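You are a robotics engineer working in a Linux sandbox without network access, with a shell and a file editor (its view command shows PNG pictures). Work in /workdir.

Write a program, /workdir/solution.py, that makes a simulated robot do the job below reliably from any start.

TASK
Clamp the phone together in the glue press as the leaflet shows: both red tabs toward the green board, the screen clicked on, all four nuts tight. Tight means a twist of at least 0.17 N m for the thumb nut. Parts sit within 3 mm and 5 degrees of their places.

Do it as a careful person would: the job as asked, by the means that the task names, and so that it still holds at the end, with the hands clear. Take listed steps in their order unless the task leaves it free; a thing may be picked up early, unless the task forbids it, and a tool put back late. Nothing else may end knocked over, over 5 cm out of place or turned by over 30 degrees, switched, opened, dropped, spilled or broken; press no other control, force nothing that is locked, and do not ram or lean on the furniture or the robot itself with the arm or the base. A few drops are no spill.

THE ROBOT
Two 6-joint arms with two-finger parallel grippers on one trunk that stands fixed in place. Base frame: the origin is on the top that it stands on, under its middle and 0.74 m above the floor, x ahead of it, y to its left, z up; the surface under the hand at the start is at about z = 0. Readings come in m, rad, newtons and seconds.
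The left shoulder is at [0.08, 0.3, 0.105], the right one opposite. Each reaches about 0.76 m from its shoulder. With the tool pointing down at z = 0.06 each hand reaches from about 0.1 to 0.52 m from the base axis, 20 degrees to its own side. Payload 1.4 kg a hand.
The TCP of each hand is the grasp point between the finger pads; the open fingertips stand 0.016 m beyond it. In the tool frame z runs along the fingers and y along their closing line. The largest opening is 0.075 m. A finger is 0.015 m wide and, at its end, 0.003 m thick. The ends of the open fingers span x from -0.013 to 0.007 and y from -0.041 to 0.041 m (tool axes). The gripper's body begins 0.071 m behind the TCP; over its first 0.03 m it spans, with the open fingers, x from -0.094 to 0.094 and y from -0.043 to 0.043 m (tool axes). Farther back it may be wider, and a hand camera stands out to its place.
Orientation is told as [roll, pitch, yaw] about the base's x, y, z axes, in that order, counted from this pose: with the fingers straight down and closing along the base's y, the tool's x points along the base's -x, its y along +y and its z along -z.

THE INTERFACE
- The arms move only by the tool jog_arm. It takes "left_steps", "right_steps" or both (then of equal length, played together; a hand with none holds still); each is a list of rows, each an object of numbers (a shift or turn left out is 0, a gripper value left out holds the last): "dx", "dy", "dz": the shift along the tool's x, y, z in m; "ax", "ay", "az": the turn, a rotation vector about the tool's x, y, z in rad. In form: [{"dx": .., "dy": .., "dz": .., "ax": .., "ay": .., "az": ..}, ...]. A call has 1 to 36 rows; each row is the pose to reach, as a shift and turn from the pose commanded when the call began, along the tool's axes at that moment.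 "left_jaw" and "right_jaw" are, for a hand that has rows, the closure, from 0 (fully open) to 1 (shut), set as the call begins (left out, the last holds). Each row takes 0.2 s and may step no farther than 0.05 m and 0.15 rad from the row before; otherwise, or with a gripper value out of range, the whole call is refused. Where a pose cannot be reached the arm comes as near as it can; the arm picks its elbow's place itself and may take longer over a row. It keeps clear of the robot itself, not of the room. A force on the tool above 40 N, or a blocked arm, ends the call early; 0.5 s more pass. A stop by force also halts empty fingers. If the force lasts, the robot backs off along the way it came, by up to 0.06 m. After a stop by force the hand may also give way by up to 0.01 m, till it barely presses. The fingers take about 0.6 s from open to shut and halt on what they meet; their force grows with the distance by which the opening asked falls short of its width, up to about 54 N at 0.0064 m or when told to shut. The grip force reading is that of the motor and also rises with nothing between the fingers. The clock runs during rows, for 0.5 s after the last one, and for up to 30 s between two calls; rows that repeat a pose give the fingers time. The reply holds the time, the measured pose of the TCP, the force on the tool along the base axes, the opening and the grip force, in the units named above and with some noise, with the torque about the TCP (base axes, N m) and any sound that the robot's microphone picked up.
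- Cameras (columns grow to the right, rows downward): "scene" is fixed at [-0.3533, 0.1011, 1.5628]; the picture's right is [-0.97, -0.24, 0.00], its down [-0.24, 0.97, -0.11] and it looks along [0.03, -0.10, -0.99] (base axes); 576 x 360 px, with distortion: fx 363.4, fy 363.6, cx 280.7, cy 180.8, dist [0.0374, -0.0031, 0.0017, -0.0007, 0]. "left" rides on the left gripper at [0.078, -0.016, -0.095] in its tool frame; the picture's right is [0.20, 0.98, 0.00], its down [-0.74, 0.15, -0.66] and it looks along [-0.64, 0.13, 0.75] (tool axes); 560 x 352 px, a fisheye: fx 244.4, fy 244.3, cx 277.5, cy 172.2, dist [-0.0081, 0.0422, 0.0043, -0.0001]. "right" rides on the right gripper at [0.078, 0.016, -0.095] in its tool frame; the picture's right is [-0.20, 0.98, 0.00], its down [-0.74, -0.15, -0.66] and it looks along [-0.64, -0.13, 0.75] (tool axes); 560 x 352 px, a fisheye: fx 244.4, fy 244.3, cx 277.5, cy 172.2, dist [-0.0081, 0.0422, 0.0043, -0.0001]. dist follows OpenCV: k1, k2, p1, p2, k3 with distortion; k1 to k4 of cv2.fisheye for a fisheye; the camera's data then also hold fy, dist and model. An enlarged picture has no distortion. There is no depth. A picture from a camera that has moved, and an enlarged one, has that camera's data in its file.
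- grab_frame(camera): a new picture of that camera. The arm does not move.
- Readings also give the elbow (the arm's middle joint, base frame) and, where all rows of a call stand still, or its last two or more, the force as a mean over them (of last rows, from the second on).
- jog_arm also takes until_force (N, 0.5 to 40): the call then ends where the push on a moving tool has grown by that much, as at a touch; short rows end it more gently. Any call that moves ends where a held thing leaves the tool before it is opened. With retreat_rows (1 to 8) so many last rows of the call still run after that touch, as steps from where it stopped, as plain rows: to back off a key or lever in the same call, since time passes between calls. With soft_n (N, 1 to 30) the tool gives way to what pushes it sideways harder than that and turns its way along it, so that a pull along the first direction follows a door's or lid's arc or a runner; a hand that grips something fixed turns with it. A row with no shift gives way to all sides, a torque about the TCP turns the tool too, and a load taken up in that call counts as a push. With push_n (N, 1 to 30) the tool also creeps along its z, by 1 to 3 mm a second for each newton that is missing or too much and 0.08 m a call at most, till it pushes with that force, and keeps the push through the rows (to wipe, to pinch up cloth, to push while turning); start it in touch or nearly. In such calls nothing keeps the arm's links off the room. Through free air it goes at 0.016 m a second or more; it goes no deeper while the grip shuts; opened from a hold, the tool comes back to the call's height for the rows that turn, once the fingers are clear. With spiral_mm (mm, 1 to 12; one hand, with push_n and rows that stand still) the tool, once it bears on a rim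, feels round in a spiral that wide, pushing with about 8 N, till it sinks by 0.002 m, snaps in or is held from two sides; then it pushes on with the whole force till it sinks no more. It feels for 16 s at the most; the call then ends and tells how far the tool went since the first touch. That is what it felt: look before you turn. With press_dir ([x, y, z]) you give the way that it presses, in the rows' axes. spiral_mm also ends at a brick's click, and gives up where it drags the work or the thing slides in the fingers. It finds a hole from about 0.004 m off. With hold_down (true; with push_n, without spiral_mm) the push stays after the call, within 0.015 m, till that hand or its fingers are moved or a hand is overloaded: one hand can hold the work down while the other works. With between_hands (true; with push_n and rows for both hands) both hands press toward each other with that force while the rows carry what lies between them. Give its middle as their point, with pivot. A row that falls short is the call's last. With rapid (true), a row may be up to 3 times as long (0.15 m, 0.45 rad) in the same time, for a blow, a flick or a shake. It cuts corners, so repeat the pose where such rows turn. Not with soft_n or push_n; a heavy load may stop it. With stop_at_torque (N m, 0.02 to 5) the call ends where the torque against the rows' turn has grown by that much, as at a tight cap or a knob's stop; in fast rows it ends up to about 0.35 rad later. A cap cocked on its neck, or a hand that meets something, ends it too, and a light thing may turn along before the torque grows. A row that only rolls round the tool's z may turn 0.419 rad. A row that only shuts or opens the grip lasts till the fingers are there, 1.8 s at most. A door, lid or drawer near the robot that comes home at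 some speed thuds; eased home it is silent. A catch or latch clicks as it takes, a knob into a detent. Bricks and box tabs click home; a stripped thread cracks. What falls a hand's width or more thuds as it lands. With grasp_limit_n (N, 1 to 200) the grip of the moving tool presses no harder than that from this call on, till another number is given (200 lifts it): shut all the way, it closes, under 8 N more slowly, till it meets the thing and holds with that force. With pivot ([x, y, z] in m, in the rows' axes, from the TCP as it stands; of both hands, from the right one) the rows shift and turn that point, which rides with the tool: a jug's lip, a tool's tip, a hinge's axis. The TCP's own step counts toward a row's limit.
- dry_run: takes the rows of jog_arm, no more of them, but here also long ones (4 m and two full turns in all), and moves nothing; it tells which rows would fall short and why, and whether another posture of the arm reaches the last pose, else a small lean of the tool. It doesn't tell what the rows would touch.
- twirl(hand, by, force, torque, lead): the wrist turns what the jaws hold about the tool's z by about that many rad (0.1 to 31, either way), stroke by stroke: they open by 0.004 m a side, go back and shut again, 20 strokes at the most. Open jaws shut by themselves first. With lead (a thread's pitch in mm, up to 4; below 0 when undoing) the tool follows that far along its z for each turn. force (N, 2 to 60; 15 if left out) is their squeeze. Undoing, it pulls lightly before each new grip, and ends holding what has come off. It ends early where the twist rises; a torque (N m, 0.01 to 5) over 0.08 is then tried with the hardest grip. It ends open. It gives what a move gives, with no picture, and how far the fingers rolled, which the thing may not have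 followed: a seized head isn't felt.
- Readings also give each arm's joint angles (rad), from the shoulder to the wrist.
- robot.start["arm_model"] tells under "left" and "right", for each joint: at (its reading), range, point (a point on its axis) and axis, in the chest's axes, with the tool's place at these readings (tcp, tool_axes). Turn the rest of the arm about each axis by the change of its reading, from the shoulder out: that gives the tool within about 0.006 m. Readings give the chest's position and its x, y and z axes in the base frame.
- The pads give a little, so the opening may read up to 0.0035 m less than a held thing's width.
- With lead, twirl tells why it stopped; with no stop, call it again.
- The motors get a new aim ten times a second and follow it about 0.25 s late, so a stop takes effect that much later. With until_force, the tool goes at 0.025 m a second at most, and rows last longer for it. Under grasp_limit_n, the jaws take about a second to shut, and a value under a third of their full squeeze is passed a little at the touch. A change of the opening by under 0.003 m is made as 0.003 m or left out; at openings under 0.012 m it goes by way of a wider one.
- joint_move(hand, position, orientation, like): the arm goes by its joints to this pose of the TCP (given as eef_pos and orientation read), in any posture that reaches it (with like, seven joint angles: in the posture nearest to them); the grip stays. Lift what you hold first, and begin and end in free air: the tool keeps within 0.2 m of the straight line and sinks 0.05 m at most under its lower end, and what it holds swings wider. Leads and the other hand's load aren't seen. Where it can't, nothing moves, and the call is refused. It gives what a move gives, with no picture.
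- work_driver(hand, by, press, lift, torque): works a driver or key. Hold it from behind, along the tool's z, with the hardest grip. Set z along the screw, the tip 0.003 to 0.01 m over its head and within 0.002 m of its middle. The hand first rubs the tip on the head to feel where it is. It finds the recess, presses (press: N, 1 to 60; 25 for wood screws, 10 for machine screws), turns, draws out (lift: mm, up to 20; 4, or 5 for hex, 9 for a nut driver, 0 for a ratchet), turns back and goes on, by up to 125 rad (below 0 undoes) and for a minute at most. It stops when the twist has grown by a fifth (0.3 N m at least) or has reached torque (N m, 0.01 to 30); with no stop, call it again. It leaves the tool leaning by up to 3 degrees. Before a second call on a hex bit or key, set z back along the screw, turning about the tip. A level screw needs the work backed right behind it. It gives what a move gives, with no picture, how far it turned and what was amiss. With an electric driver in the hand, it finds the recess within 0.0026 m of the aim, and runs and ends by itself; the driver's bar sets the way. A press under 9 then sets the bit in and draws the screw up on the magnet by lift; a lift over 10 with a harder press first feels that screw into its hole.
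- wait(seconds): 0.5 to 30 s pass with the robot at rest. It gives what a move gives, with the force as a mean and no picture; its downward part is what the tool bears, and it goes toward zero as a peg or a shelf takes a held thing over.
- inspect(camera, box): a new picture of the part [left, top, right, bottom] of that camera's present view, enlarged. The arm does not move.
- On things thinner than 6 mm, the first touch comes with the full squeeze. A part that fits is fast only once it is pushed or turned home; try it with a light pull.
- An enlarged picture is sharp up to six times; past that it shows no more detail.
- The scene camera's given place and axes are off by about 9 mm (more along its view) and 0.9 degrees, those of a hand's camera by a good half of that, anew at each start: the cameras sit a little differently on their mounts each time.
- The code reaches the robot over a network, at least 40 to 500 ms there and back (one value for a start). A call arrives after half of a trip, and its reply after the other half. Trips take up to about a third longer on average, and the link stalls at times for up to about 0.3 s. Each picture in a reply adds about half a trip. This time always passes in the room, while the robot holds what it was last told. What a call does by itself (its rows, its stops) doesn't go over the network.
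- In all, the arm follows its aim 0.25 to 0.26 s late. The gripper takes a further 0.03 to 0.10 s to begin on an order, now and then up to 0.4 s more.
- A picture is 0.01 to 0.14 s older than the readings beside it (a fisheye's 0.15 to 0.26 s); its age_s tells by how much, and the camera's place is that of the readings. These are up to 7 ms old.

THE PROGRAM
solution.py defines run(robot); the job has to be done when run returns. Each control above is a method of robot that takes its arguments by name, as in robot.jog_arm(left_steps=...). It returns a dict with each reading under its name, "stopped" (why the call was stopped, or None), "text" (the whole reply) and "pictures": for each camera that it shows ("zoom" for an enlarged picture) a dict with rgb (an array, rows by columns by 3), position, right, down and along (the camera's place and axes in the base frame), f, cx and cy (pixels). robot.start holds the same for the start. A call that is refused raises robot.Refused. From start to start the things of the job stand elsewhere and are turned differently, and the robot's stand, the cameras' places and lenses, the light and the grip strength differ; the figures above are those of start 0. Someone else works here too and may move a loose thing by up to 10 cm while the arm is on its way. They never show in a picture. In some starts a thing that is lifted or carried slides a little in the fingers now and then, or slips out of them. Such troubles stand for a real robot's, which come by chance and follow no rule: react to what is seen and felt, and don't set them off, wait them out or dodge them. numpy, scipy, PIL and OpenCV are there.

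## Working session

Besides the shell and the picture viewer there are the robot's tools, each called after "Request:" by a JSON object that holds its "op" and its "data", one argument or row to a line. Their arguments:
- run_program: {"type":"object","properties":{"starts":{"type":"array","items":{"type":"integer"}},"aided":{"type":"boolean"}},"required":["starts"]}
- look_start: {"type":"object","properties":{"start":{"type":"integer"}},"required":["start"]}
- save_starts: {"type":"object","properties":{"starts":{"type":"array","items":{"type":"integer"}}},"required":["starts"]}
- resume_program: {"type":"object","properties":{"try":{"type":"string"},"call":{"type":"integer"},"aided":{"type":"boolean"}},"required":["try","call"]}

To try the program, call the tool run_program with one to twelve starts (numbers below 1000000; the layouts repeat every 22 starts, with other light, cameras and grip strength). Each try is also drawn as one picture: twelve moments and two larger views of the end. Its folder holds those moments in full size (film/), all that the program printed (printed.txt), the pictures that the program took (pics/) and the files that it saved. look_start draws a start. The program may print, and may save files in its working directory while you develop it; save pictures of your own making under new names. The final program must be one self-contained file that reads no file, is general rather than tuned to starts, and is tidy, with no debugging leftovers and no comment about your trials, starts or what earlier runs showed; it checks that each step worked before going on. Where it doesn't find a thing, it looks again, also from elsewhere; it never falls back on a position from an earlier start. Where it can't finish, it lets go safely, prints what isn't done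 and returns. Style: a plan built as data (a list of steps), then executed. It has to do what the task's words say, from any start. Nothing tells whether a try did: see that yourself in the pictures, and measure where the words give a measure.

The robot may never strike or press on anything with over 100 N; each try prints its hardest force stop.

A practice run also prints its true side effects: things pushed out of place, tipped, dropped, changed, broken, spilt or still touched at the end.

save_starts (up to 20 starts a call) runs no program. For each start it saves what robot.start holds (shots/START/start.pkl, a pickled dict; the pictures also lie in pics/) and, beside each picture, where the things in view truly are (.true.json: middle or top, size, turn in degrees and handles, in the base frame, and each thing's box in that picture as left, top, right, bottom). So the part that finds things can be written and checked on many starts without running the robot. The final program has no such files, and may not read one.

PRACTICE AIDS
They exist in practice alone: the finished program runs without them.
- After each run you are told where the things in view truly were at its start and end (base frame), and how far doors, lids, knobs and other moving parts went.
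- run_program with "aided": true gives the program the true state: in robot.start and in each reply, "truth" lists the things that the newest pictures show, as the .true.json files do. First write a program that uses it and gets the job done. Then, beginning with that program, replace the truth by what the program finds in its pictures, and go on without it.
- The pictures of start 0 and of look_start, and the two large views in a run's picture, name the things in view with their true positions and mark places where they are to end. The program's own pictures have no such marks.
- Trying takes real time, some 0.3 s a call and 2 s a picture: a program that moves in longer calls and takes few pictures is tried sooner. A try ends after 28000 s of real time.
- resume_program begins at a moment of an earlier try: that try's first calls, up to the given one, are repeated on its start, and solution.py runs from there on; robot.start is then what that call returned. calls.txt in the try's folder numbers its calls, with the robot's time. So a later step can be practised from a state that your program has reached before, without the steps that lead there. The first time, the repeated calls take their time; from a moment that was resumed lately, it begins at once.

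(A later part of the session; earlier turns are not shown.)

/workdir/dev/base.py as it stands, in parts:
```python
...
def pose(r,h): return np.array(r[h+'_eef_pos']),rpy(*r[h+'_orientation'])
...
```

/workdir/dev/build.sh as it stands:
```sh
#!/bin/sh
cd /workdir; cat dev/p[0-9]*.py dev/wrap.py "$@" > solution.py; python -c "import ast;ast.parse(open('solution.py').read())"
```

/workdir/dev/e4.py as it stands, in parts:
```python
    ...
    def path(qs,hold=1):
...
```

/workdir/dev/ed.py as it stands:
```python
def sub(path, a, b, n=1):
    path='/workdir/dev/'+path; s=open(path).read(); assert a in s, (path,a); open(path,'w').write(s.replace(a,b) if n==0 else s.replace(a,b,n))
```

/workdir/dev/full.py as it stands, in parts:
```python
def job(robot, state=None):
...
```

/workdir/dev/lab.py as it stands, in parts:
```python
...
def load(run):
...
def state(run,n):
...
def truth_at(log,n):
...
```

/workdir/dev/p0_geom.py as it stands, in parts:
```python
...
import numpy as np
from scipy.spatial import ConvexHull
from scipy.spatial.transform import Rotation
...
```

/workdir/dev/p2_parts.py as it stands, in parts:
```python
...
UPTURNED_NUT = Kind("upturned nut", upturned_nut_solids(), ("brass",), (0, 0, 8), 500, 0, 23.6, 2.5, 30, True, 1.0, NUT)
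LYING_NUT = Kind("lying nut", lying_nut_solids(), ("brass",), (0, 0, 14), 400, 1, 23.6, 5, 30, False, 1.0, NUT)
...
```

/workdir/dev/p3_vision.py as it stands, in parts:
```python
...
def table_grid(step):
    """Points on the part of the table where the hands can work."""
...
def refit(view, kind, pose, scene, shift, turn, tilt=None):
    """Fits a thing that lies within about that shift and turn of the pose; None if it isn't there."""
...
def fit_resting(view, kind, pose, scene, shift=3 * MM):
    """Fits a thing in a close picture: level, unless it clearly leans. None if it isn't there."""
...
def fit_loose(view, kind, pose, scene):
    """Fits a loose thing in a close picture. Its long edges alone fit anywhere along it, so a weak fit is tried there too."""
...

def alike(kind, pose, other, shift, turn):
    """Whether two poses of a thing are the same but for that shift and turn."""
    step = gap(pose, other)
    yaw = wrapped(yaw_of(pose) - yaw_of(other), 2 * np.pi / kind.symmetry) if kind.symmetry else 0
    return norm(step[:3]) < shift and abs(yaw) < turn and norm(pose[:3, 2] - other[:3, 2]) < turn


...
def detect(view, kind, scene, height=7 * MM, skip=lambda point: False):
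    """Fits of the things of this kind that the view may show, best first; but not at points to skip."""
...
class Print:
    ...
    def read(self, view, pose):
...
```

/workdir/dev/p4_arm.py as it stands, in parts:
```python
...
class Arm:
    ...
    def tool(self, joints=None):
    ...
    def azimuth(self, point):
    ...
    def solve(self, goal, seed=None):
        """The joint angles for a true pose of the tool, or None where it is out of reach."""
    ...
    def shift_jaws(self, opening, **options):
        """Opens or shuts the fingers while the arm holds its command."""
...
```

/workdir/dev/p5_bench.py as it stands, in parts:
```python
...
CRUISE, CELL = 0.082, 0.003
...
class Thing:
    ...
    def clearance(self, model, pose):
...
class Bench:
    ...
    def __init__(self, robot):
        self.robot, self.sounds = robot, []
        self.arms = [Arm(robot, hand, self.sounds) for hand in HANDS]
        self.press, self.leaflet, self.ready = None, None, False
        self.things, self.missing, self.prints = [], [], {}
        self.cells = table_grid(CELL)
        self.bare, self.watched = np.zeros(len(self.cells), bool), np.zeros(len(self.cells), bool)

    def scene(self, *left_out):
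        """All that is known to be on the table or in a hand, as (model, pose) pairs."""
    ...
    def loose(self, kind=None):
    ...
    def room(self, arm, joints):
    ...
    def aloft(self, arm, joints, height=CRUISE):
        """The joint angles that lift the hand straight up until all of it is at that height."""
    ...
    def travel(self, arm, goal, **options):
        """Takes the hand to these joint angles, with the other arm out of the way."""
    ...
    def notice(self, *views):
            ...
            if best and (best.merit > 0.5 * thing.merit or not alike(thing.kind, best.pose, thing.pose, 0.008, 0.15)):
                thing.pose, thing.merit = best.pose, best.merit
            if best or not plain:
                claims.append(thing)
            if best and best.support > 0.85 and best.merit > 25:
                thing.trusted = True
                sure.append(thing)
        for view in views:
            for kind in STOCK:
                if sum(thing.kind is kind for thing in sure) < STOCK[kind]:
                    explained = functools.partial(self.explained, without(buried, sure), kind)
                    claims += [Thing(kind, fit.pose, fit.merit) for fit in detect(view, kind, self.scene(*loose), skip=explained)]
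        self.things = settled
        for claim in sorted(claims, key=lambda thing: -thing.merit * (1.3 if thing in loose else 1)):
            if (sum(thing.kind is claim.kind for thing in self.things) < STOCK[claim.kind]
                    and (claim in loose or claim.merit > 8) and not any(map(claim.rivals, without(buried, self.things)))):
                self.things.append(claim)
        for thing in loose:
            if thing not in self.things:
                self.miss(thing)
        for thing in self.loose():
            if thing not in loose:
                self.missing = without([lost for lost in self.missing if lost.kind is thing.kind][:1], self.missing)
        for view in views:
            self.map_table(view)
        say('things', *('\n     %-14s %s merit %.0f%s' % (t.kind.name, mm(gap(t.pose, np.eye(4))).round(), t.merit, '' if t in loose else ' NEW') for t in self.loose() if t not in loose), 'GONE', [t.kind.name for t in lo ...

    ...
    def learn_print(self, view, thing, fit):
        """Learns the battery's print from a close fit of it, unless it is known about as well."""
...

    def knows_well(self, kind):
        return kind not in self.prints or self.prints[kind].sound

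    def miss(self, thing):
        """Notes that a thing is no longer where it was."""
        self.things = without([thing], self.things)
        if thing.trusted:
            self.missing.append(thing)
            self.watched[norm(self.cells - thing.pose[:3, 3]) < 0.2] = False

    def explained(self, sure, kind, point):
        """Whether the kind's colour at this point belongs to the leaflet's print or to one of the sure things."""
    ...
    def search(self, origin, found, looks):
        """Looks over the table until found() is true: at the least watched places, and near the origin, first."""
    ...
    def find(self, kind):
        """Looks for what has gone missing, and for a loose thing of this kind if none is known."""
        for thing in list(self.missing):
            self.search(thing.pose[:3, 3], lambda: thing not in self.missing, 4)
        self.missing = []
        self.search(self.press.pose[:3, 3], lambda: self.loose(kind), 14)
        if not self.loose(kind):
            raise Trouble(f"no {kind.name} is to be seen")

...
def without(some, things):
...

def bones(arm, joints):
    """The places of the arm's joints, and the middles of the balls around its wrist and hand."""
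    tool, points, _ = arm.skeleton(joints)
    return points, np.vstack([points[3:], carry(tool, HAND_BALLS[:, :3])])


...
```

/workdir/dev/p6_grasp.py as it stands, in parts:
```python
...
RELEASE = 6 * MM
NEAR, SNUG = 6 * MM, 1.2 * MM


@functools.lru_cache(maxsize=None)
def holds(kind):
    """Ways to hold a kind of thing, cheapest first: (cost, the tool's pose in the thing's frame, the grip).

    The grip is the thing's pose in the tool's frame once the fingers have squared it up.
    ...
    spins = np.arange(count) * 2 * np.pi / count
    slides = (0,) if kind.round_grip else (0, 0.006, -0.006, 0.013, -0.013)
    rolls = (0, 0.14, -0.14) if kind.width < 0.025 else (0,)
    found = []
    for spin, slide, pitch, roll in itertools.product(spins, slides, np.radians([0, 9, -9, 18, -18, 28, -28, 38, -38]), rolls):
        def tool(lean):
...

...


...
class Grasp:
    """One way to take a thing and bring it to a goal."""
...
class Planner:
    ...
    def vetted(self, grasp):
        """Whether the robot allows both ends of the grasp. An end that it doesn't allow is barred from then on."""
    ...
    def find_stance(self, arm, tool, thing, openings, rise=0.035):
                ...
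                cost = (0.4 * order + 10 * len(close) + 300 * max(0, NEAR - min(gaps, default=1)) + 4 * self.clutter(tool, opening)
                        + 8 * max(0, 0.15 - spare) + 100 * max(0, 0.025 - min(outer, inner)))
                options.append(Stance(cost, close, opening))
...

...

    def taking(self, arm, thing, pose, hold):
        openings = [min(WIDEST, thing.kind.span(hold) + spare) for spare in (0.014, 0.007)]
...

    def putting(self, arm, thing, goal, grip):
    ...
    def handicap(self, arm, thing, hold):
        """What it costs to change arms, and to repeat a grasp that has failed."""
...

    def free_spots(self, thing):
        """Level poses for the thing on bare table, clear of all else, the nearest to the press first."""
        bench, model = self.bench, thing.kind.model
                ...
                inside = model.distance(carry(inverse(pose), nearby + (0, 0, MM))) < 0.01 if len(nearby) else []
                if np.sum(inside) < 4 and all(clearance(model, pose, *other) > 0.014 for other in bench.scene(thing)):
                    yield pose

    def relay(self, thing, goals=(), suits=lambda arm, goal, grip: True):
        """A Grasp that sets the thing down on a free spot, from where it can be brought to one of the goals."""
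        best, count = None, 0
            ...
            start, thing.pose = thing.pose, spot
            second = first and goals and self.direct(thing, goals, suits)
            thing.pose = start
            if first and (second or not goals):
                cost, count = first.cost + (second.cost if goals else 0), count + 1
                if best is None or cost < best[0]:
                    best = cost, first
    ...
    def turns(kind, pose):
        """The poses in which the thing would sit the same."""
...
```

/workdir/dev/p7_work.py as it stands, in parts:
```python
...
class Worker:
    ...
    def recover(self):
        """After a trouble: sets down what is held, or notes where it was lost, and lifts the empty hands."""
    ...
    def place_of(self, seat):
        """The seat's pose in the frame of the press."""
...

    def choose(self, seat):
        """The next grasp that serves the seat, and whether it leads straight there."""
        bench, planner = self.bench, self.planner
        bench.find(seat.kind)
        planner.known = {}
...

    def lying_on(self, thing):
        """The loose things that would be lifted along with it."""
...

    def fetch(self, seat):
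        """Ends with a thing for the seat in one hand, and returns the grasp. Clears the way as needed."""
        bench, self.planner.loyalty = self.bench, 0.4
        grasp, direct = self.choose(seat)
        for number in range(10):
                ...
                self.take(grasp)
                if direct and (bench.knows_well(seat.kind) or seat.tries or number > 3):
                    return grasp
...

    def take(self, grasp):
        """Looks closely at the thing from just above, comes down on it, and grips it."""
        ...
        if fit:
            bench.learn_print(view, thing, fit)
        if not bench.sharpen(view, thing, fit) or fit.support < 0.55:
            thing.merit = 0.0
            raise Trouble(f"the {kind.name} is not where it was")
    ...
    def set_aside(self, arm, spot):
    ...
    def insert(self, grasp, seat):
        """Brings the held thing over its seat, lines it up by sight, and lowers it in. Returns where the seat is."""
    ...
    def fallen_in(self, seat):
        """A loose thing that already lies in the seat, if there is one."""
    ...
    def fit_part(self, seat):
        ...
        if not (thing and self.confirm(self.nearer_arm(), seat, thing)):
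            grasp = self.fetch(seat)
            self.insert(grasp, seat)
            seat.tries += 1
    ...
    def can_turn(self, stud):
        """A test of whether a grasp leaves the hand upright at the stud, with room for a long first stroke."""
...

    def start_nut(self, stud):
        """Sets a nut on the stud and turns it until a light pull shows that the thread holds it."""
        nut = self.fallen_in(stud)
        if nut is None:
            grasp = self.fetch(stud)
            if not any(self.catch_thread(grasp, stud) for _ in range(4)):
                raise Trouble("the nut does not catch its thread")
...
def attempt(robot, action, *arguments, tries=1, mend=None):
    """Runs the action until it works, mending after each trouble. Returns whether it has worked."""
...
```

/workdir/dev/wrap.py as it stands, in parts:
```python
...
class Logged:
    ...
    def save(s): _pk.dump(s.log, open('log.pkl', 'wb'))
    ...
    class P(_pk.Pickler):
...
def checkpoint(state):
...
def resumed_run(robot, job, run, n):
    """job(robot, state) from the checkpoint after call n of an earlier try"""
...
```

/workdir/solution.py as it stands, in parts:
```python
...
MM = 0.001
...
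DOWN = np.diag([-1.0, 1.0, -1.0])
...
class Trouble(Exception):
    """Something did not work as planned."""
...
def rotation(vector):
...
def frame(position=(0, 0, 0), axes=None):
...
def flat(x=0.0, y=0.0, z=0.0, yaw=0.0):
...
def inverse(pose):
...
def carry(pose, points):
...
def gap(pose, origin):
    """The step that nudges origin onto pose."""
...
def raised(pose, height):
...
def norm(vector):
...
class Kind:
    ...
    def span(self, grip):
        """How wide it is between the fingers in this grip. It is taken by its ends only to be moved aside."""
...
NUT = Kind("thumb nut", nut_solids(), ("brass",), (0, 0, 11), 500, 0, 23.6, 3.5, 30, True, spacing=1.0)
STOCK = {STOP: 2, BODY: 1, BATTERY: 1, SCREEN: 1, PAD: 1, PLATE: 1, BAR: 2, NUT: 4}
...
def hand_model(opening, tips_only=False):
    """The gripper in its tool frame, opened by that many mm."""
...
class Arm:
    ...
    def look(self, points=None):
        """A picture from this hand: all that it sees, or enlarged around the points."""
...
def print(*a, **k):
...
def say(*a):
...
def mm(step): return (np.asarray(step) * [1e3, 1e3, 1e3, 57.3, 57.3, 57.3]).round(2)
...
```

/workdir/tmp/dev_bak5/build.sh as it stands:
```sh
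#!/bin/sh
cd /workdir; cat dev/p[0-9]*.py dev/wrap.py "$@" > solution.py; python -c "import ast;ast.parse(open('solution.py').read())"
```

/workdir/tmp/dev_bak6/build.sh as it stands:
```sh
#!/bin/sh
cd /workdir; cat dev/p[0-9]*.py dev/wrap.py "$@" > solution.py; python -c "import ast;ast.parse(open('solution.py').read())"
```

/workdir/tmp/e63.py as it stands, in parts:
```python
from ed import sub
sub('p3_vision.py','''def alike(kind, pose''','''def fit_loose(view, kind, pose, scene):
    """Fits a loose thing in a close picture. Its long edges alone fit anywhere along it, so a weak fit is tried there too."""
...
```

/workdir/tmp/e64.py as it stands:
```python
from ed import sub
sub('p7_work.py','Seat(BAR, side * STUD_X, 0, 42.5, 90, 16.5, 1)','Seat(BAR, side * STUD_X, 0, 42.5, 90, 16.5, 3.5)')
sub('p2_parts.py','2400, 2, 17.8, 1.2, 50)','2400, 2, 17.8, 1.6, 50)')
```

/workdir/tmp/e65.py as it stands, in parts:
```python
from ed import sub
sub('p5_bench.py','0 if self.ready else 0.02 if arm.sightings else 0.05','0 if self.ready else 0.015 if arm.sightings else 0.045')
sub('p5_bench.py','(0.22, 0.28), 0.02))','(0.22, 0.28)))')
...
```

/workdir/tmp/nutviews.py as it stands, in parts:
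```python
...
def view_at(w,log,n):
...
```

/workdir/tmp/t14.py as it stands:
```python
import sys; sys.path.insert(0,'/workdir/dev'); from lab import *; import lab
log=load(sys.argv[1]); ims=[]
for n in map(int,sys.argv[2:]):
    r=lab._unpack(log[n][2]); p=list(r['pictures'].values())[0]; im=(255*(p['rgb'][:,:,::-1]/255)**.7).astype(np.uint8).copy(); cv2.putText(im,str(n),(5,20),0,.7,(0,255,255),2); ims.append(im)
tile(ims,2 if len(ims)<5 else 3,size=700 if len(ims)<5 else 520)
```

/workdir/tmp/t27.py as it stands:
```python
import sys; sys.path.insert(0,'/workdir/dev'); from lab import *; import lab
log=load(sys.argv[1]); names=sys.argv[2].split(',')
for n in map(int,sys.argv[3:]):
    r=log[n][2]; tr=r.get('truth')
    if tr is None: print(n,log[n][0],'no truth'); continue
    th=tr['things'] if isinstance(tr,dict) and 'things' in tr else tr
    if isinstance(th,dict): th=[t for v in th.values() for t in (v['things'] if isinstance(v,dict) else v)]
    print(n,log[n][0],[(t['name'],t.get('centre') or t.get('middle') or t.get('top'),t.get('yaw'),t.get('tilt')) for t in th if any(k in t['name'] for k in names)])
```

```bash
cd /workdir; cat > tmp/e71.py <<'E'
from ed import sub
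# vision
sub('p3_vision.py','''def alike(kind''','''def fit_other_sides(view, kind, pose, scene):
    """Yields (kind, fit) for the other sides that a nut in a close picture may lie on."""
    for other in (NUT, UPTURNED_NUT, LYING_NUT):
        if other is not kind:
            for rough in detect(view, other, scene, pose[2, 3], lambda point: norm(point[:2] - pose[:2, 3]) > 0.02)[:1]:
                fit = fit_resting(view, other, rough.pose, scene)
                if fit and norm(gap(fit.pose, pose)[:2]) < 0.012:
                    yield other, fit


def alike(kind''')
# bench
sub('p5_bench.py','''        self.things, self.missing, self.prints = [], [], {}
''','''        self.things, self.missing, self.prints, self.sought = [], [], {}, list(STOCK)
''')
sub('p5_bench.py','''            for kind in STOCK:
                if sum(thing.kind is kind for thing in sure) < STOCK[kind]:
''','''            for kind in self.sought:
                if lacks(sure, kind):
''')
sub('p5_bench.py','''            if (sum(thing.kind is claim.kind for thing in self.things) < STOCK[claim.kind]
                    and (claim in loose or claim.merit > 8) and not any(map(claim.rivals, without(buried, self.things)))):
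''','''            if (lacks(self.things, claim.kind) and (claim in loose or claim.merit > 8)
                    and not any(map(claim.rivals, without(buried, self.things)))):
''')
sub('p5_bench.py','''                self.missing = without([lost for lost in self.missing if lost.kind is thing.kind][:1], self.missing)
''','''                self.missing = without(akin(self.missing, thing.kind)[:1], self.missing)
''')
sub('p5_bench.py','''    def knows_well(self''','''    def check_side(self, view, nut, fit):
        """Makes sure, by a close picture and the nut's fit in it, that the nut lies on the side that it was thought to."""
        sides = fit_other_sides(view, nut.kind, nut.pose, self.scene(nut))
        kind, best = max(sides, key=lambda side: side[1].weight * side[1].support, default=(None, None))
        say('  side', fit and round(fit.weight * fit.support), best and (kind.name, round(best.weight * best.support)))
        if best and best.weight * best.support > (1.1 * fit.weight * fit.support + 2 if fit else 35):
            nut.kind, nut.pose, nut.trusted = kind, best.pose, True
            raise Trouble("a nut lies on another side than it seemed")

    def knows_well(self''')
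sub('p5_bench.py','''            self.missing.append(thing)
''','''            self.missing.append(thing)
            if thing.kind.upright is NUT:
                self.sought = [*STOCK, LYING_NUT]
''')
sub('p5_bench.py','''        """Notes that a thing is no longer where it was."""''','''        """Notes that a thing is no longer where it was. A nut may then have fallen on its side."""''')
sub('p5_bench.py','''        self.search(self.press.pose[:3, 3], lambda: self.loose(kind), 14)
        if not self.loose(kind):
''','''        self.search(self.press.pose[:3, 3], lambda: akin(self.loose(), kind), 14)
        if not akin(self.loose(), kind):
''')
sub('p5_bench.py','''def bones(''','''def akin(things, kind):
    """Those of the things that are of this kind, on whichever side they lie."""
    return [thing for thing in things if thing.kind.upright is kind.upright]


def lacks(things, kind):
    return len(akin(things, kind)) < STOCK[kind.upright]


def bones(''')
# planner
sub('p6_grasp.py','''NEAR, SNUG = 6 * MM, 1.2 * MM
''','''NEAR, SNUG = 6 * MM, 1.2 * MM
STEEPEST = 38
''')
sub('p6_grasp.py','''    slides = (0,) if kind.round_grip else (0, 0.006, -0.006, 0.013, -0.013)
''','''    slides = (0,) if kind.upright is NUT or kind.round_grip else (0, 0.006, -0.006, 0.013, -0.013)
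    pitches = np.radians([0, 9, -9, 18, -18, 28, -28, STEEPEST, -STEEPEST])
''')
sub('p6_grasp.py','''itertools.product(spins, slides, np.radians([0, 9, -9, 18, -18, 28, -28, 38, -38]), rolls)''','''itertools.product(spins, slides, pitches, rolls)''')
sub('p6_grasp.py','''    def free_spots(self, thing):
        """Level poses for the thing on bare table, clear of all else, the nearest to the press first."""''','''    def tipping(self, thing):
        """A Grasp that sets a tumbled nut down so steeply that it falls a quarter turn toward upright, or None.

        The hand leans one way to take it, and as far the other way to let it go.
        """
        takes = []
        for (cost, hold, grip), arm in itertools.product(holds(thing.kind), self.bench.arms):
            lean = hold[:2, 2] / np.sin(np.radians(STEEPEST))
            if abs(hold[2, 1]) < 0.01 and (-lean[0] if thing.kind.symmetry else norm(lean)) > 0.99:
                take = self.taking(arm, thing, thing.pose, hold)
                takes += [(self.handicap(arm, thing, hold), arm, hold, grip, take)] if take else []
        for cost, arm, hold, grip, take in sorted(takes, key=lambda option: option[0] + option[-1].cost)[:6]:
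            facing = flat(yaw=-np.arctan2(-hold[1, 2], -hold[0, 2]))
            tipped = frame(axes=rotation((0, -2 * np.radians(STEEPEST), 0))) @ facing
            corners = carry(tipped, thing.kind.model.corners)
            tipped[:3, 3] = -np.r_[corners[:, :2].mean(0), corners[:, 2].min()]
            spots = (pose for spot in self.free_spots(thing, 0.04) for pose in self.turns(thing.kind, spot))
            for spot in itertools.islice(spots, 300):
                put = self.putting(arm, thing, spot @ tipped, grip)
                again = put and put.cost < 1 and self.taking(arm, thing, spot @ facing, hold)
                if again and again.cost < 1:
                    return Grasp(arm, thing, hold, grip, spot @ tipped, take, put, cost)
        return None

    def free_spots(self, thing, room=0.014):
        """Level poses for the thing on bare table, that far from all else, the nearest to the press first."""''')
sub('p6_grasp.py','''clearance(model, pose, *other) > 0.014 for''','''clearance(model, pose, *other) > room for''')
sub('p6_grasp.py','''    def relay(self, thing, goals=(), suits=lambda arm, goal, grip: True):
        """A Grasp that sets the thing down on a free spot, from where it can be brought to one of the goals."""''','''    def relay(self, thing, way=None):
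        """A Grasp that sets the thing down on a free spot: one from which way(thing) finds a further Grasp, if it is given."""''')
sub('p6_grasp.py','''            second = first and goals and self.direct(thing, goals, suits)
            thing.pose = start
            if first and (second or not goals):
                cost, count = first.cost + (second.cost if goals else 0), count + 1
''','''            second = first and way and way(thing)
            thing.pose = start
            if first and (second or not way):
                cost, count = first.cost + (second.cost if way else 0), count + 1
''')
# work
s=open('/workdir/dev/p7_work.py').read()
a=s.index('    def choose(self, seat):'); b=s.index('    def lying_on(')
s=s[:a]+'''    def way_to(self, seat):
        """A function that gives the best grasp that brings a thing straight to the seat, or None."""
        goals = self.planner.turns(seat.kind, raised(self.bench.press.pose @ self.place_of(seat), seat.drop))
        suits = self.can_turn(seat) if seat.kind is NUT else lambda arm, goal, grip: seat.kind.span(grip) == seat.kind.width
        return functools.partial(self.planner.direct, goals=goals, suits=suits)

    def choose(self, kind, way):
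        """The next grasp to make, and whether it takes a thing of the kind straight on that way."""
        self.bench.find(kind)
        self.planner.known = {}
        for _ in range(60):
            grasp, direct = self.next_grasp(kind, way)
            if self.planner.vetted(grasp):
                return grasp, direct
        raise Trouble(f"the {kind.name} lies too near to the robot")

    def next_grasp(self, kind, way):
        """The best grasp that takes a thing of the kind on that way, or else the one that clears the way for it."""
        bench, planner = self.bench, self.planner
        grasps = filter(None, map(way, bench.loose(kind)))
        grasp = min(grasps, key=lambda grasp: grasp.cost + 10 * len(self.lying_on(grasp.thing)), default=None)
        direct = grasp is not None
        for thing in bench.loose(kind):
            grasp = grasp or planner.relay(thing, way)
        for _ in range(3):
            if grasp is None:
                break
            hindrances = self.lying_on(grasp.thing) + grasp.hindrances
            if direct:
                hindrances += [thing for thing in bench.loose() if thing is not grasp.thing
                               and min(thing.clearance(kind.model, raised(grasp.goal, lift)) for lift in (0, 0.01)) < 3 * MM]
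            if not hindrances:
                return grasp, direct
            grasp, direct = planner.relay(hindrances[0]), False
        raise Trouble(f"there is no way to take the {kind.name}")

'''+s[b:]
a=s.index('    def fetch(self, seat):'); b=s.index('    def take(')
t=s[a:b].replace('def fetch(self, seat):','def fetch(self, kind, way, again=False):').replace('self.choose(seat)','self.choose(kind, way)').replace('seat.kind','kind').replace('seat.tries','again')
t=t.replace('"""Ends with a thing for the seat in one hand, and returns the grasp. Clears the way as needed."""','''"""Ends with a thing of the kind in one hand, held for that way, and returns the grasp. Clears the way as needed.

        The first time, a thing whose print isn't known well is laid on the table for a better look.
        """''')
s=s[:a]+t+s[b:]
open('/workdir/dev/p7_work.py','w').write(s)
sub('p7_work.py','''            grasp = self.fetch(seat)
''','''            grasp = self.fetch(seat.kind, self.way_to(seat), seat.tries > 0)
''')
sub('p7_work.py','''        nut = self.fallen_in(stud)
        if nut is None:
            grasp = self.fetch(stud)
''','''        self.right_nuts()
        nut = self.fallen_in(stud)
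        if nut is None:
            grasp = self.fetch(NUT, self.way_to(stud))
''')
sub('p7_work.py','''    def start_nut(self''','''    def right_nuts(self):
        """Tips loose nuts that have tumbled, a quarter turn at a time, until they stand on their feet."""
        bench = self.bench
        for _ in range(5):
            bench.find(NUT)
            tumbled = bench.loose(LYING_NUT) + bench.loose(UPTURNED_NUT)
            if not tumbled:
                return
            grasp = self.fetch(tumbled[0].kind, self.planner.tipping)
            self.set_aside(grasp.arm, grasp.goal)
            bench.miss(grasp.thing)
        raise Trouble("a nut does not stay on its foot")

    def start_nut(self''')
sub('p7_work.py','''        if fit:
            bench.learn_print(view, thing, fit)
''','''        if kind.upright is NUT:
            bench.check_side(view, thing, fit)
        if fit:
            bench.learn_print(view, thing, fit)
''')
E
PYTHONPATH=dev python tmp/e71.py; dev/build.sh dev/full.py; python tmp/undef.py solution.py
cat > tmp/t80.py <<'E'
import sys; sys.path.insert(0,'/workdir/tmp'); from nutviews import *
run='025_start28'; log=load(run)
w,plan=state(run,460); w.bench.sought=list(STOCK); b=w.bench
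nut=min(b.loose(NUT),key=lambda t:norm(t.pose[:2,3]-(.445,.049)))
for n in (460,463):
    v=view_at(w,log,n)
    for k,dz in ((NUT,0),(UPTURNED_NUT,3.6*MM)):
        f=refit(v,k,raised(nut.pose,dz),b.scene(nut),4*MM,.05); print(n,k.name,f and (round(f.support,2),f.count,round(f.merit)))
    print('lying',[(round(f.support,2),f.count,round(f.merit)) for f in detect(v,LYING_NUT,b.scene(nut))])
v=view_at(w,log,466); t=time.time()
try: b.check_side(v,nut,fit_loose(v,NUT,nut.pose,b.scene(nut)))
except Trouble as e: print(e,time.time()-t)
t=time.time(); g=w.planner.tipping(nut); print(time.time()-t,g.arm.hand,g.cost,mm(gap(nut.pose@g.hold,frame(axes=DOWN))),mm(gap(g.goal@inverse(g.grip),frame(axes=DOWN))),(nut.pose@g.hold)[:3,:3],(g.goal@inverse(g.grip))[:3,:3],g.goal)
for T in (nut.pose@g.hold,g.goal@inverse(g.grip)): print('low',[round(carry(T,s.corners)[:,2].min()/MM,1) for s in hand_model(38).solids])
E
python tmp/t80.py
```

```text
undefined set()
unused {'__getattr__', 'persistent_id', 'persistent_load', 'resumed_run'}
unknown attrs set()
unread attrs {'owner'}
460 thumb nut (np.float64(0.95), 103, 55)
460 upturned nut (np.float64(0.95), 123, 66)
lying [(np.float64(0.73), 66, 17), (np.float64(0.67), 66, 13), (np.float64(0.61), 55, 10)]
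463 thumb nut (np.float64(0.97), 105, 55)
463 upturned nut (np.float64(0.96), 127, 66)
lying [(np.float64(0.7), 63, 17), (np.float64(0.7), 64, 15), (np.float64(0.59), 54, 9), (np.float64(0.79), 33, 6), (np.float64(0.74), 23, 5), (np.float64(0.72), 18, 3), (np.float64(0.64), 18, 3)]
[#0 t=0 r=6]   side 65 ('upturned nut', 86)
a nut lies on another side than it seemed 1.3193469047546387
10.500561952590942 right 1.993685501137765 [437.89  42.99  18.2   14.96 -35.94  43.29] [ 246.93 -122.87   25.46    7.46   37.51  -21.67] [[-0.558  -0.7071  0.4344]
 [-0.5569  0.7071  0.4357]
 [-0.6152  0.0012 -0.7883]] [[-0.728   0.3827 -0.5688]
 [ 0.3016  0.9239  0.2356]
 [ 0.6157 -0.     -0.788 ]] [[-0.1126  0.4286  0.8964  0.2328]
 [-0.7187  0.5878 -0.3713 -0.117 ]
 [-0.6861 -0.6861  0.2419  0.0115]
 [ 0.      0.      0.      1.    ]]
low [np.float64(2.2), np.float64(18.2), np.float64(33.8), np.float64(48.3), np.float64(2.2), np.float64(18.2), np.float64(33.7), np.float64(48.3), np.float64(56.8), np.float64(29.4), np.float64(99.8), np.float64(118.8)]
low [np.float64(10.2), np.float64(15.1), np.float64(21.1), np.float64(13.6), np.float64(10.2), np.float64(15.1), np.float64(21.1), np.float64(13.6), np.float64(13.6), np.float64(135.2), np.float64(52.8), np.float64(71.8)]
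```

```bash
cd /workdir; cat > dev/e16.py <<'E'
def job2(robot, state):
    worker, plan = state; worker.bench.sought = [*STOCK, LYING_NUT]
    job(robot, (worker, plan[:1]))
def run(robot): resumed_run(robot, job2, '025_start28', 460)
E
dev/build.sh dev/full.py dev/e16.py
```

```text
(no output)
```

Request:
{"op": "resume_program", "data": {
  "try": "025_start28",
  "call": 460,
  "aided": true
}}

```text
start 28: the program ran to its end; ended at 1368 s after 110 calls; force stops 0; side effects: none; picture: runs/026_start28/film.png
truly, at the start (base frame, m): end stop middle [0.394, 0.181, 0.013], turned -99.0 degrees; end stop middle [0.365, 0.095, 0.013], turned 12.0 degrees; open phone body middle [0.263, 0.284, 0.015], turned -81.0 degrees; slim battery middle [0.37, 0.39, 0.01], turned 72.0 degrees; press pad middle [0.233, -0.173, 0.016], turned -83.0 degrees; pressure plate middle [0.325, -0.161, 0.025], turned -83.0 degrees; clamp bar middle [0.396, -0.152, 0.017], turned 7.0 degrees; clamp bar middle [0.446, -0.145, 0.017], turned 7.0 degrees; replacement screen middle [0.358, 0.298, 0.013], turned -81.0 degrees; thumb nut middle [0.466, 0.017, 0.007], turned 178.0 degrees; thumb nut middle [0.444, 0.068, 0.007], turned -167.0 degrees; parts rest middle [0.355, 0.298, 0.006], turned -81.0 degrees; parts rest middle [0.335, -0.16, 0.006], turned -83.0 degrees; scrap tray middle [0.37, 0.56, 0.012], turned -90.0 degrees; leaflet middle [0.614, 0.06, 0.133], turned -90.0 degrees; cracked lcd middle [0.24, 0.57, 0.015], turned -90.0 degrees
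truly, at the end (base frame, m): end stop middle [0.265, -0.007, 0.025], turned -90.0 degrees; end stop middle [0.265, 0.127, 0.025], turned 90.0 degrees; open phone body middle [0.265, 0.061, 0.023], turned -90.0 degrees; press pad middle [0.265, 0.059, 0.033], turned -91.0 degrees; pressure plate middle [0.265, 0.06, 0.05], turned -90.0 degrees; clamp bar middle [0.265, 0.096, 0.048], turned 90.0 degrees; clamp bar middle [0.265, 0.024, 0.048], turned -90.0 degrees; replacement screen middle [0.265, 0.061, 0.028], turned -91.0 degrees; thumb nut middle [0.218, 0.096, 0.06], turned 64.0 degrees; thumb nut middle [0.218, 0.024, 0.06], turned 170.0 degrees; thumb nut middle [0.011, -0.077, 0.007], turned 173.0 degrees; thumb nut middle [0.312, 0.024, 0.06], turned 110.0 degrees; cracked lcd middle [0.24, 0.57, 0.015], turned -90.0 degrees; parts rest middle [0.24, 0.57, 0.006], turned -90.0 degrees; scrap tray middle [0.37, 0.56, 0.012], turned -90.0 degrees; parts rest middle [0.355, 0.298, 0.006], turned -81.0 degrees
Trouble: a nut lies on another side than it seemed.
[#570 t=1368 r=317] DONE cpu 32
```

```bash
cd /workdir; sed -n '1,/stroke/p' runs/026_start28/say.txt | cut -c1-190; python tmp/t27.py 026_start28 nut 470 475 480 485 490 495 500 505 510 515 | sed "s/('thumb nut', \[0.218, 0.096, 0.06\], 64.0, 0), //; s/, ('thumb nut', \[0.011.*//"
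```

```text
[#460 t=1081 r=0] ===== screw nut 3 on cpu 2
[#460 t=1081 r=1] plan left thumb nut direct cost 0.00 hold [   0.      0.     19.5     0.      0.   -112.51] open 0.0376
[#463 t=1086 r=7] things GONE []
[#465 t=1089 r=12]   side 63 ('upturned nut', 89)
Trouble: a nut lies on another side than it seemed.
[#465 t=1089 r=12] TROUBLE
[#470 t=1097 r=19] things GONE []
[#470 t=1097 r=28] plan right upturned nut direct cost 1.19 hold [ -6.97  -6.97  18.19  14.91 -36.    43.31] open 0.0376
[#474 t=1120 r=47] things GONE []
[#476 t=1125 r=56]   side 78 None
[#476 t=1125 r=56]   close 0.85 98 [-1.33 -1.17  0.19  0.7  -0.3  -0.  ] at [445.2   47.13  -1.99   0.18   0.25  -0.  ] f 927
[#479 t=1131 r=60]   down [ 1.94  1.99  0.61  0.08 -0.23 -0.08] [1.1, 2.4, 2.3]
[#480 t=1132 r=62]   grip 0.023 26.2 [-0.02  0.    0.95 -0.    0.22 -0.  ]
[#488 t=1149 r=84] things 
     lying nut      [ 241. -120.   -2.   -3.    1.  158.] merit 21 NEW GONE []
[#488 t=1149 r=85] plan right lying nut direct cost 0.29 hold [  9.85  -0.    20.69  58.61  -0.   170.21] open 0.0376
[#490 t=1154 r=90] things GONE []
[#492 t=1158 r=96]   side 57 None
[#492 t=1158 r=96]   close 0.88 81 [-2.9   1.17  1.06  1.65  0.87 -1.06] at [ 240.85 -119.19    0.62   -0.15   -0.73  156.34] f 928
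[#494 t=1162 r=100]   down [ 0.46  0.63  0.77  0.04  0.02 -0.06] [-0.8, -0.3, 2.0]
[#495 t=1164 r=102]   grip 0.0227 26.6 [-1.17  0.   -1.49  0.   -0.07  0.  ]
#498 jog_arm stopped in row 6 (right hand): the force on the tool changed by as much as was asked 
[#498 t=1173 r=113]   STOP [-1.9, -0.4, 2.8] [-0.28, -0.38, -0.06] 0.0227
#500 jog_arm stopped in row 4 (right hand): the force on the tool changed by as much as was asked 
[#500 t=1176 r=116]   STOP [0.1, -0.5, 3.3] [-0.37, -0.46, -0.05] 0.0227
[#506 t=1184 r=126] things 
     thumb nut      [ 272. -123.   -1.   -2.   -7.    0.] merit 39 NEW GONE []
[#506 t=1184 r=127] plan right thumb nut direct cost 0.11 hold [ 0.    0.   19.5   0.    0.   90.01] open 0.0376
[#508 t=1191 r=134] things 
     thumb nut      [ 14. -90.  -2.  -1.  -2.  -0.] merit 20 NEW GONE []
[#510 t=1196 r=142]   side 83 ('upturned nut', 50)
[#510 t=1196 r=142]   close 0.94 102 [-1.88 -1.73  1.72  0.95  3.67  0.04] at [ 271.26 -123.7    -0.46    0.1    -0.4     0.01] f 929
[#512 t=1201 r=145]   down [ 0.46 -0.14  0.44 -0.06 -0.21 -0.26] [0.8, 0.7, 1.2]
[#513 t=1202 r=147]   grip 0.0227 32.0 [-0.2   0.   -1.28  0.   -0.09 -0.  ]
[#517 t=1209 r=160]   press 0.9 289 [ 0.68 -0.41  0.34 -0.22  0.32  0.16] f 498
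[#517 t=1209 r=160]   load 0 0.99 66 [-0.3  -0.1   0.68 -0.03  0.29 -0.07]
[#517 t=1209 r=160]   off [ 2.94  1.08  2.61 -0.15  0.25  0.48]
[#519 t=1218 r=171]   settled [ 0.08  0.12  0.24  0.1   0.07 -0.03]
[#520 t=1220 r=173]   lowered 0.0 [-0.34 -0.24 -0.15 -0.16  0.18  0.  ] [-1.1, -0.9, 2.4]
[#522 t=1229 r=185]   pull 4.05 [ 0.99 -1.09  1.24 -0.67 -0.31 -0.05] [-3.8, -1.4, -17.3] [ -1.52   0.12  -1.18   0.29   0.26 128.77]
[#529 t=1241 r=198]   press 0.89 317 [-2.05  1.17  0.52  0.01  0.37  0.38] f 525
[#529 t=1241 r=199]   nut 0.97 105 z 57.4 counted 57.81
[#530 t=1245 r=201]   down [ 0.93  0.65  0.61 -0.    0.06  0.12] [-1.1, -2.1, 0.1]
[#532 t=1253 r=213]   stroke 3.50, at 57.25 0.0223 [1.4, 2.4, -1.6] [0.07, -0.12, 0.08]
470 grab_frame [('thumb nut', [0.444, 0.049, 0.007], -106.0, 180)
475 jog_arm [('thumb nut', [0.444, 0.049, 0.007], -106.0, 180)
480 jog_arm [('thumb nut', [0.445, 0.049, 0.007], -107.0, 180)
485 jog_arm [('thumb nut', [0.239, -0.114, 0.012], -115.0, 90)
490 grab_frame [('thumb nut', [0.239, -0.114, 0.012], -115.0, 90)
495 jog_arm [('thumb nut', [0.238, -0.115, 0.012], -117.0, 91)
500 jog_arm [('thumb nut', [0.265, -0.116, 0.014], -68.0, 15)
505 jog_arm [('thumb nut', [0.266, -0.117, 0.007], -68.0, 0)
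510 inspect [('thumb nut', [0.266, -0.117, 0.007], -68.0, 0)
515 jog_arm [('thumb nut', [0.216, 0.023, 0.072], 23.0, 0)
```

```bash
cd /workdir; cat > dev/e17.py <<'E'
def drop_test(robot, w, stud, count, seed, spread=0.14):
    rng = np.random.default_rng(seed); b = w.bench; held = []
    def get():
        w.right_nuts(); held[:] = [w.fetch(NUT, w.way_to(stud))]
    for i in range(count + 1):
        t = ROBOT.t
        ok = attempt(robot, get, tries=8, mend=w.recover)
        print('Trouble-free marker: fetch', i, ok, 'in %.0f s' % (ROBOT.t - t), '#%d' % len(ROBOT.log), 'cpu %.0f' % _tm.process_time()); ROBOT.save(); checkpoint((w, []))
        if not ok or i == count: break
        arm = held[0].arm
        while True:
            p = b.press.pose[:3, 3] + np.r_[rng.uniform(-spread, spread, 2), 0.095]
            T = frame(p, rotation((0, 0, arm.azimuth(p) + rng.uniform(-1, 1))) @ rotation((0, rng.uniform(-.7, .7), 0)) @ DOWN)
            q = arm.solve(T)
            if q is not None and b.room(arm, q) > 0.03 and p[0] > 0.15: break
        b.travel(arm, b.aloft(arm, q)); arm.shift_jaws(0.06); robot.wait(seconds=2)
        w.recover()
        tr = ROBOT.last.get('truth'); th = tr['things'] if isinstance(tr, dict) and 'things' in tr else tr
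        if isinstance(th, dict): th = [t for v in th.values() for t in (v['things'] if isinstance(v, dict) else v)]
        print('Trouble-free marker: dropped at', p.round(3), [(t['centre'], t['tilt']) for t in th or [] if 'nut' in t['name'] and not 0.058 < t['centre'][2] < 0.062], [(t.kind.name, t.pose[:3, 3].round(3)) for t in akin(b.loose(), NUT)])
def job2(robot, state):
    worker, plan = state; worker.bench.sought = [*STOCK, LYING_NUT]
    drop_test(robot, worker, plan[0][2], 10, 1)
def run(robot): resumed_run(robot, job2, '025_start28', 460)
E
dev/build.sh dev/full.py dev/e17.py; python tmp/t14.py 026_start28 476 488 490 492 506 510
```

```text
(no output)
```

View /workdir/tmp/a.png

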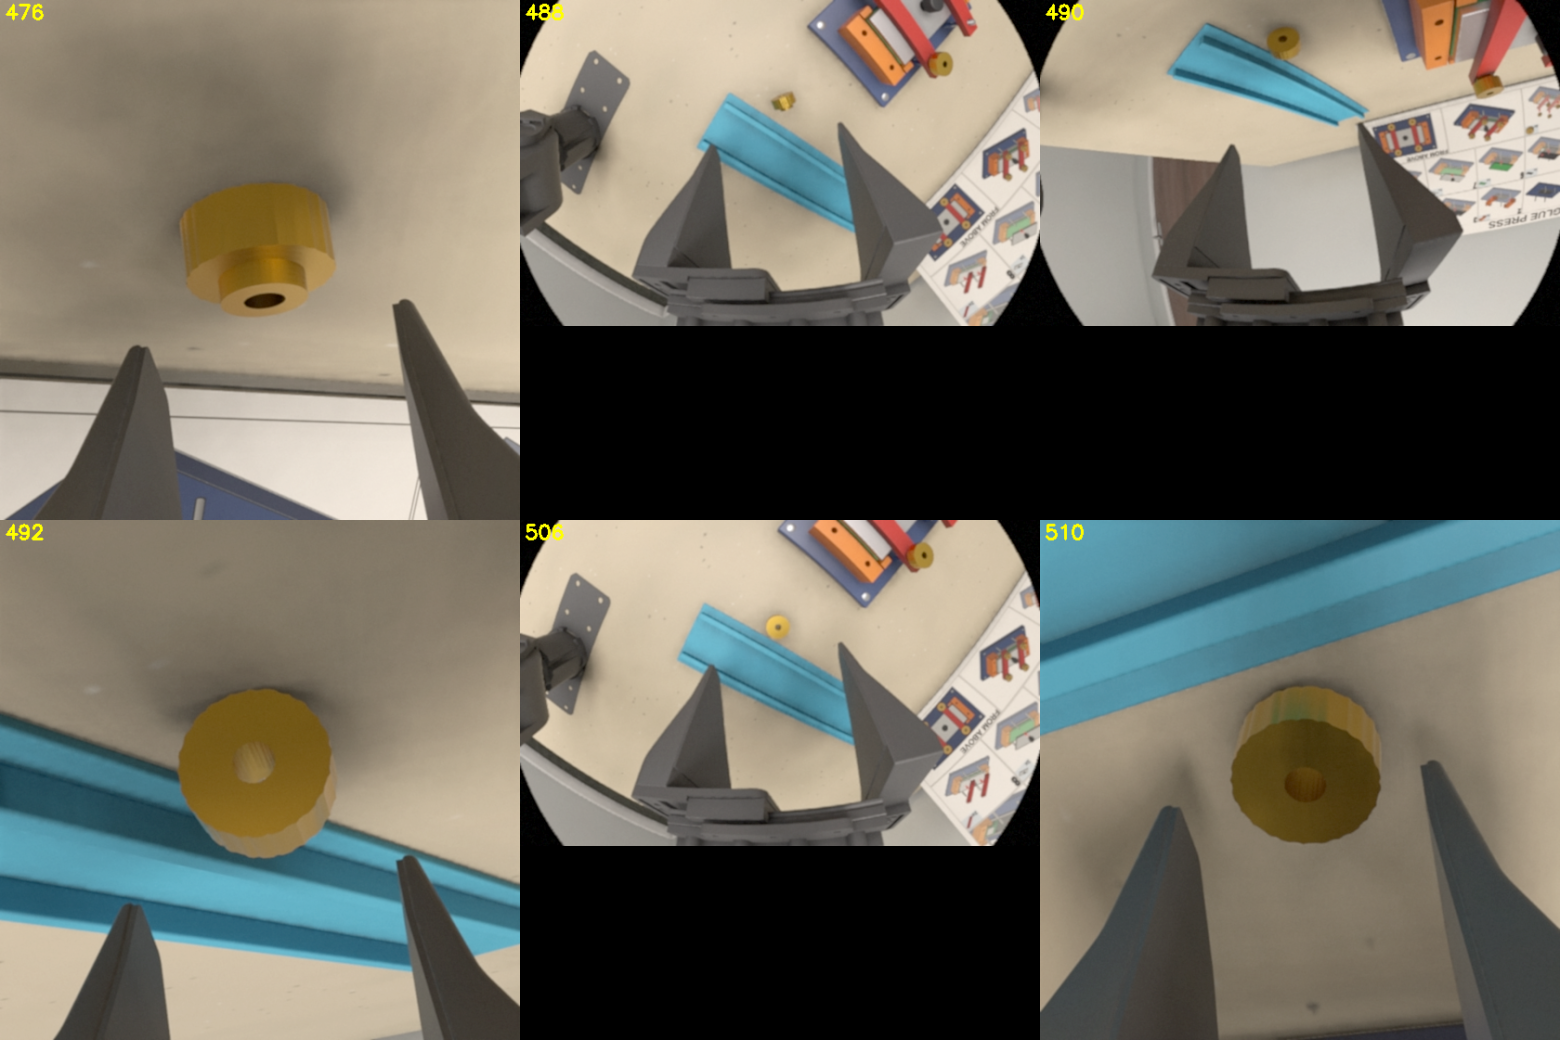

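```bash
cd /workdir; cat > tmp/t81.py <<'E'
import sys; sys.path.insert(0,'/workdir/tmp'); from nutviews import *
w,plan=state('026_start28',570); log=load('026_start28'); b=w.bench; arm=b.arms[1]
for n in range(478,504):
    if isinstance(log[n][2],str) or 'right_joint angles' not in log[n][2]: continue
    arm.read(log[n][2]); T=arm.tool(); P=carry(T,hand_model(30).shell); far=P[norm(P-carry(T,(0,0,.016)))>.05]; lo=far[far[:,2].argmin()]
    print(n,log[n][0],(T[:3,3]/MM).round(1),'lowest far point',(lo/MM).round(),log[n][2]['right_contact_force'],log[n][2]['right_ft_torque'])
print([t for t in truth_at(log,488) if 'rest' in t['name']])
E
python tmp/t81.py
```

```text
Traceback (most recent call last):
  File "/workdir/tmp/t81.py", line 2, in <module>
    w,plan=state('026_start28',570); log=load('026_start28'); b=w.bench; arm=b.arms[1]
           ~~~~~^^^^^^^^^^^^^^^^^^^
  File "/workdir/dev/lab.py", line 112, in state
    return load_state(glob.glob('/workdir/runs/%s*/'%run)[0]+'ck_%03d.pkl'%n)
  File "<string>", line 72, in load_state
FileNotFoundError: [Errno 2] No such file or directory: '/workdir/runs/026_start28/ck_570.pkl'
```

```bash
cd /workdir; ls runs/026_start28; sed -i "s/state('026_start28',570)/state('025_start28',460)/" tmp/t81.py; python tmp/t81.py
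```

```text
calls.txt
ck_568.pkl
film
film.png
log.pkl
pics
printed.txt
say.txt
solution.py
478 jog_arm [435.8  38.9  14.4] lowest far point [366. -77.  28.] [-1.4, -0.4, 3.4] [-0.06, -0.02, 0.0]
479 jog_arm [436.4  38.1  15.6] lowest far point [366. -78.  27.] [1.1, 2.4, 2.3] [-0.1, -0.04, -0.05]
480 jog_arm [437.9  39.5  16.9] lowest far point [368. -76.  28.] [2.9, 1.1, 1.8] [-0.05, 0.01, 0.02]
481 jog_arm [436.4  39.2  28.1] lowest far point [366. -77.  39.] [0.2, -0.3, -1.2] [0.01, -0.05, 0.02]
482 jog_arm [ 246.4 -123.3   37.3] lowest far point [ 374. -109.   26.] [-0.9, -0.5, 1.1] [0.01, 0.03, -0.02]
483 jog_arm [ 246.4 -123.5   26.6] lowest far point [ 374. -109.   15.] [-0.1, -0.3, 1.5] [-0.14, -0.16, 0.02]
484 jog_arm [ 246.9 -123.4   27. ] lowest far point [ 327. -224.   15.] [-1.8, 0.3, 5.5] [-0.4, -0.5, 0.15]
485 jog_arm [ 246.9 -123.3   44.2] lowest far point [ 327. -224.   32.] [0.1, -0.2, -1.5] [0.0, -0.03, 0.0]
486 jog_arm [ 245.8 -123.6  102.9] lowest far point [ 322. -228.   94.] [3.0, 1.0, 0.0] [-0.02, -0.02, 0.03]
487 jog_arm [ 237.3 -142.4  124.8] lowest far point [ 251. -183.  127.] [0.1, -0.6, 0.2] [0.02, 0.06, 0.0]
489 jog_arm [ 230.5 -115.9   99.1] lowest far point [119. -38. 106.] [-0.2, 0.3, 1.6] [-0.04, 0.11, 0.0]
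491 jog_arm [ 233.  -116.6   46.2] lowest far point [124. -36.  54.] [0.5, 0.7, 1.3] [-0.04, -0.02, 0.01]
493 jog_arm [ 231.5 -116.9   45.5] lowest far point [ 98. -93.  56.] [-0.3, 1.0, 0.4] [-0.06, -0.02, 0.0]
494 jog_arm [ 231.3 -116.    20.5] lowest far point [ 98. -93.  31.] [-0.8, -0.3, 2.0] [-0.04, 0.0, 0.05]
495 jog_arm [ 231.4 -116.2   19.4] lowest far point [ 98. -93.  30.] [-0.7, 1.4, 2.0] [-0.02, 0.04, -0.02]
496 jog_arm [ 230.8 -116.5   31.6] lowest far point [ 97. -93.  43.] [-0.5, 0.0, -1.6] [0.0, -0.01, 0.02]
497 jog_arm [ 272.1 -124.5   31.2] lowest far point [ 396. -160.   19.] [0.1, -0.1, 1.3] [-0.04, 0.04, -0.03]
498 jog_arm [ 270.6 -124.9   26.4] lowest far point [ 394. -161.   15.] [-1.9, -0.4, 2.8] [-0.28, -0.38, -0.06]
499 joint_move [ 270.8 -125.    26.6] lowest far point [ 394. -161.   15.] [-1.0, -0.6, -0.5] [-0.04, -0.06, -0.09]
500 jog_arm [ 270.9 -124.6   27.1] lowest far point [ 394. -161.   14.] [0.1, -0.5, 3.3] [-0.37, -0.46, -0.05]
501 joint_move [ 271.1 -124.7   27.3] lowest far point [ 394. -161.   14.] [-0.1, -0.6, 1.9] [-0.16, -0.23, -0.07]
502 jog_arm [ 270.9 -124.8   27.6] lowest far point [ 394. -161.   14.] [0.3, -0.1, 0.2] [0.03, 0.01, 0.0]
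503 jog_arm [ 271.5 -124.8   52. ] lowest far point [ 395. -161.   39.] [-0.2, 0.3, -1.3] [-0.01, -0.06, 0.01]
[{'name': 'parts rest', 'centre': [0.334, -0.161, 0.006], 'size': [0.072, 0.28, 0.012], 'yaw': -83.0, 'tilt': 0, 'foot_top_z': [0.0, 0.012]}, {'name': 'parts rest', 'centre': [0.24, 0.57, 0.006], 'size': [0.058, 0.08, 0.012], 'yaw': -90.0, 'tilt': 0, 'foot_top_z': [0.0, 0.012]}]
```

```bash
cd /workdir; cat > tmp/e72.py <<'E'
from ed import sub
sub('p0_geom.py','from scipy.spatial import ConvexHull','from scipy.spatial import ConvexHull, cKDTree')
sub('p5_bench.py','''        self.cells = table_grid(CELL)
''','''        self.cells = table_grid(CELL)
        self.cell_index = cKDTree(self.cells[:, :2])
''')
sub('p6_grasp.py','''    def taking(self''','''    def overhangs(self, hand, tool):
        """Whether the body of a leaning hand comes low over ground that has not been seen bare."""
        points = carry(tool, hand.shell[hand.shell[:, 2] < -0.015])
        under = self.bench.cell_index.query(points[points[:, 2] < 0.023, :2])[1]
        return np.sum(~self.bench.bare[under]) > 0.05 * len(under)

    def taking(self''')
sub('p6_grasp.py','''                        + 8 * max(0, 0.15 - spare) + 100''','''                        + 6 * self.overhangs(hand, tool) + 8 * max(0, 0.15 - spare) + 100''')
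sub('e17.py','worker.bench.sought = [*STOCK, LYING_NUT]','worker.bench.sought = [*STOCK, LYING_NUT]; worker.bench.cell_index = cKDTree(worker.bench.cells[:, :2])')
E
PYTHONPATH=dev python tmp/e72.py; dev/build.sh dev/full.py dev/e17.py; sed -i 's/w.bench.sought=list(STOCK)/w.bench.sought=list(STOCK); w.bench.cell_index=cKDTree(w.bench.cells[:,:2])/' tmp/t80.py; python tmp/t80.py | tail -12 | cut -c1-200
```

```text
460 thumb nut (np.float64(0.95), 103, 55)
460 upturned nut (np.float64(0.95), 123, 66)
lying [(np.float64(0.73), 66, 17), (np.float64(0.67), 66, 13), (np.float64(0.61), 55, 10)]
463 thumb nut (np.float64(0.97), 105, 55)
463 upturned nut (np.float64(0.96), 127, 66)
lying [(np.float64(0.7), 63, 17), (np.float64(0.7), 64, 15), (np.float64(0.59), 54, 9), (np.float64(0.79), 33, 6), (np.float64(0.74), 23, 5), (np.float64(0.72), 18, 3), (np.float64(0.64), 18, 3)]
[#0 t=0 r=4]   side 65 ('upturned nut', 86)
a nut lies on another side than it seemed 0.7483196258544922
Traceback (most recent call last):
  File "/workdir/tmp/t80.py", line 13, in <module>
    t=time.time(); g=w.planner.tipping(nut); print(time.time()-t,g.arm.hand,g.cost,mm(gap(nut.pose@g.hold,frame(axes=DOWN))),mm(gap(g.goal@inverse(g.grip),frame(axes=DOWN))),(nut.pose@g.hold)[:3,:3],(g.goal@inverse(g.grip))[:3,:3],g.goal)
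                                                                 ^^^^^
AttributeError: 'NoneType' object has no attribute 'arm'
```

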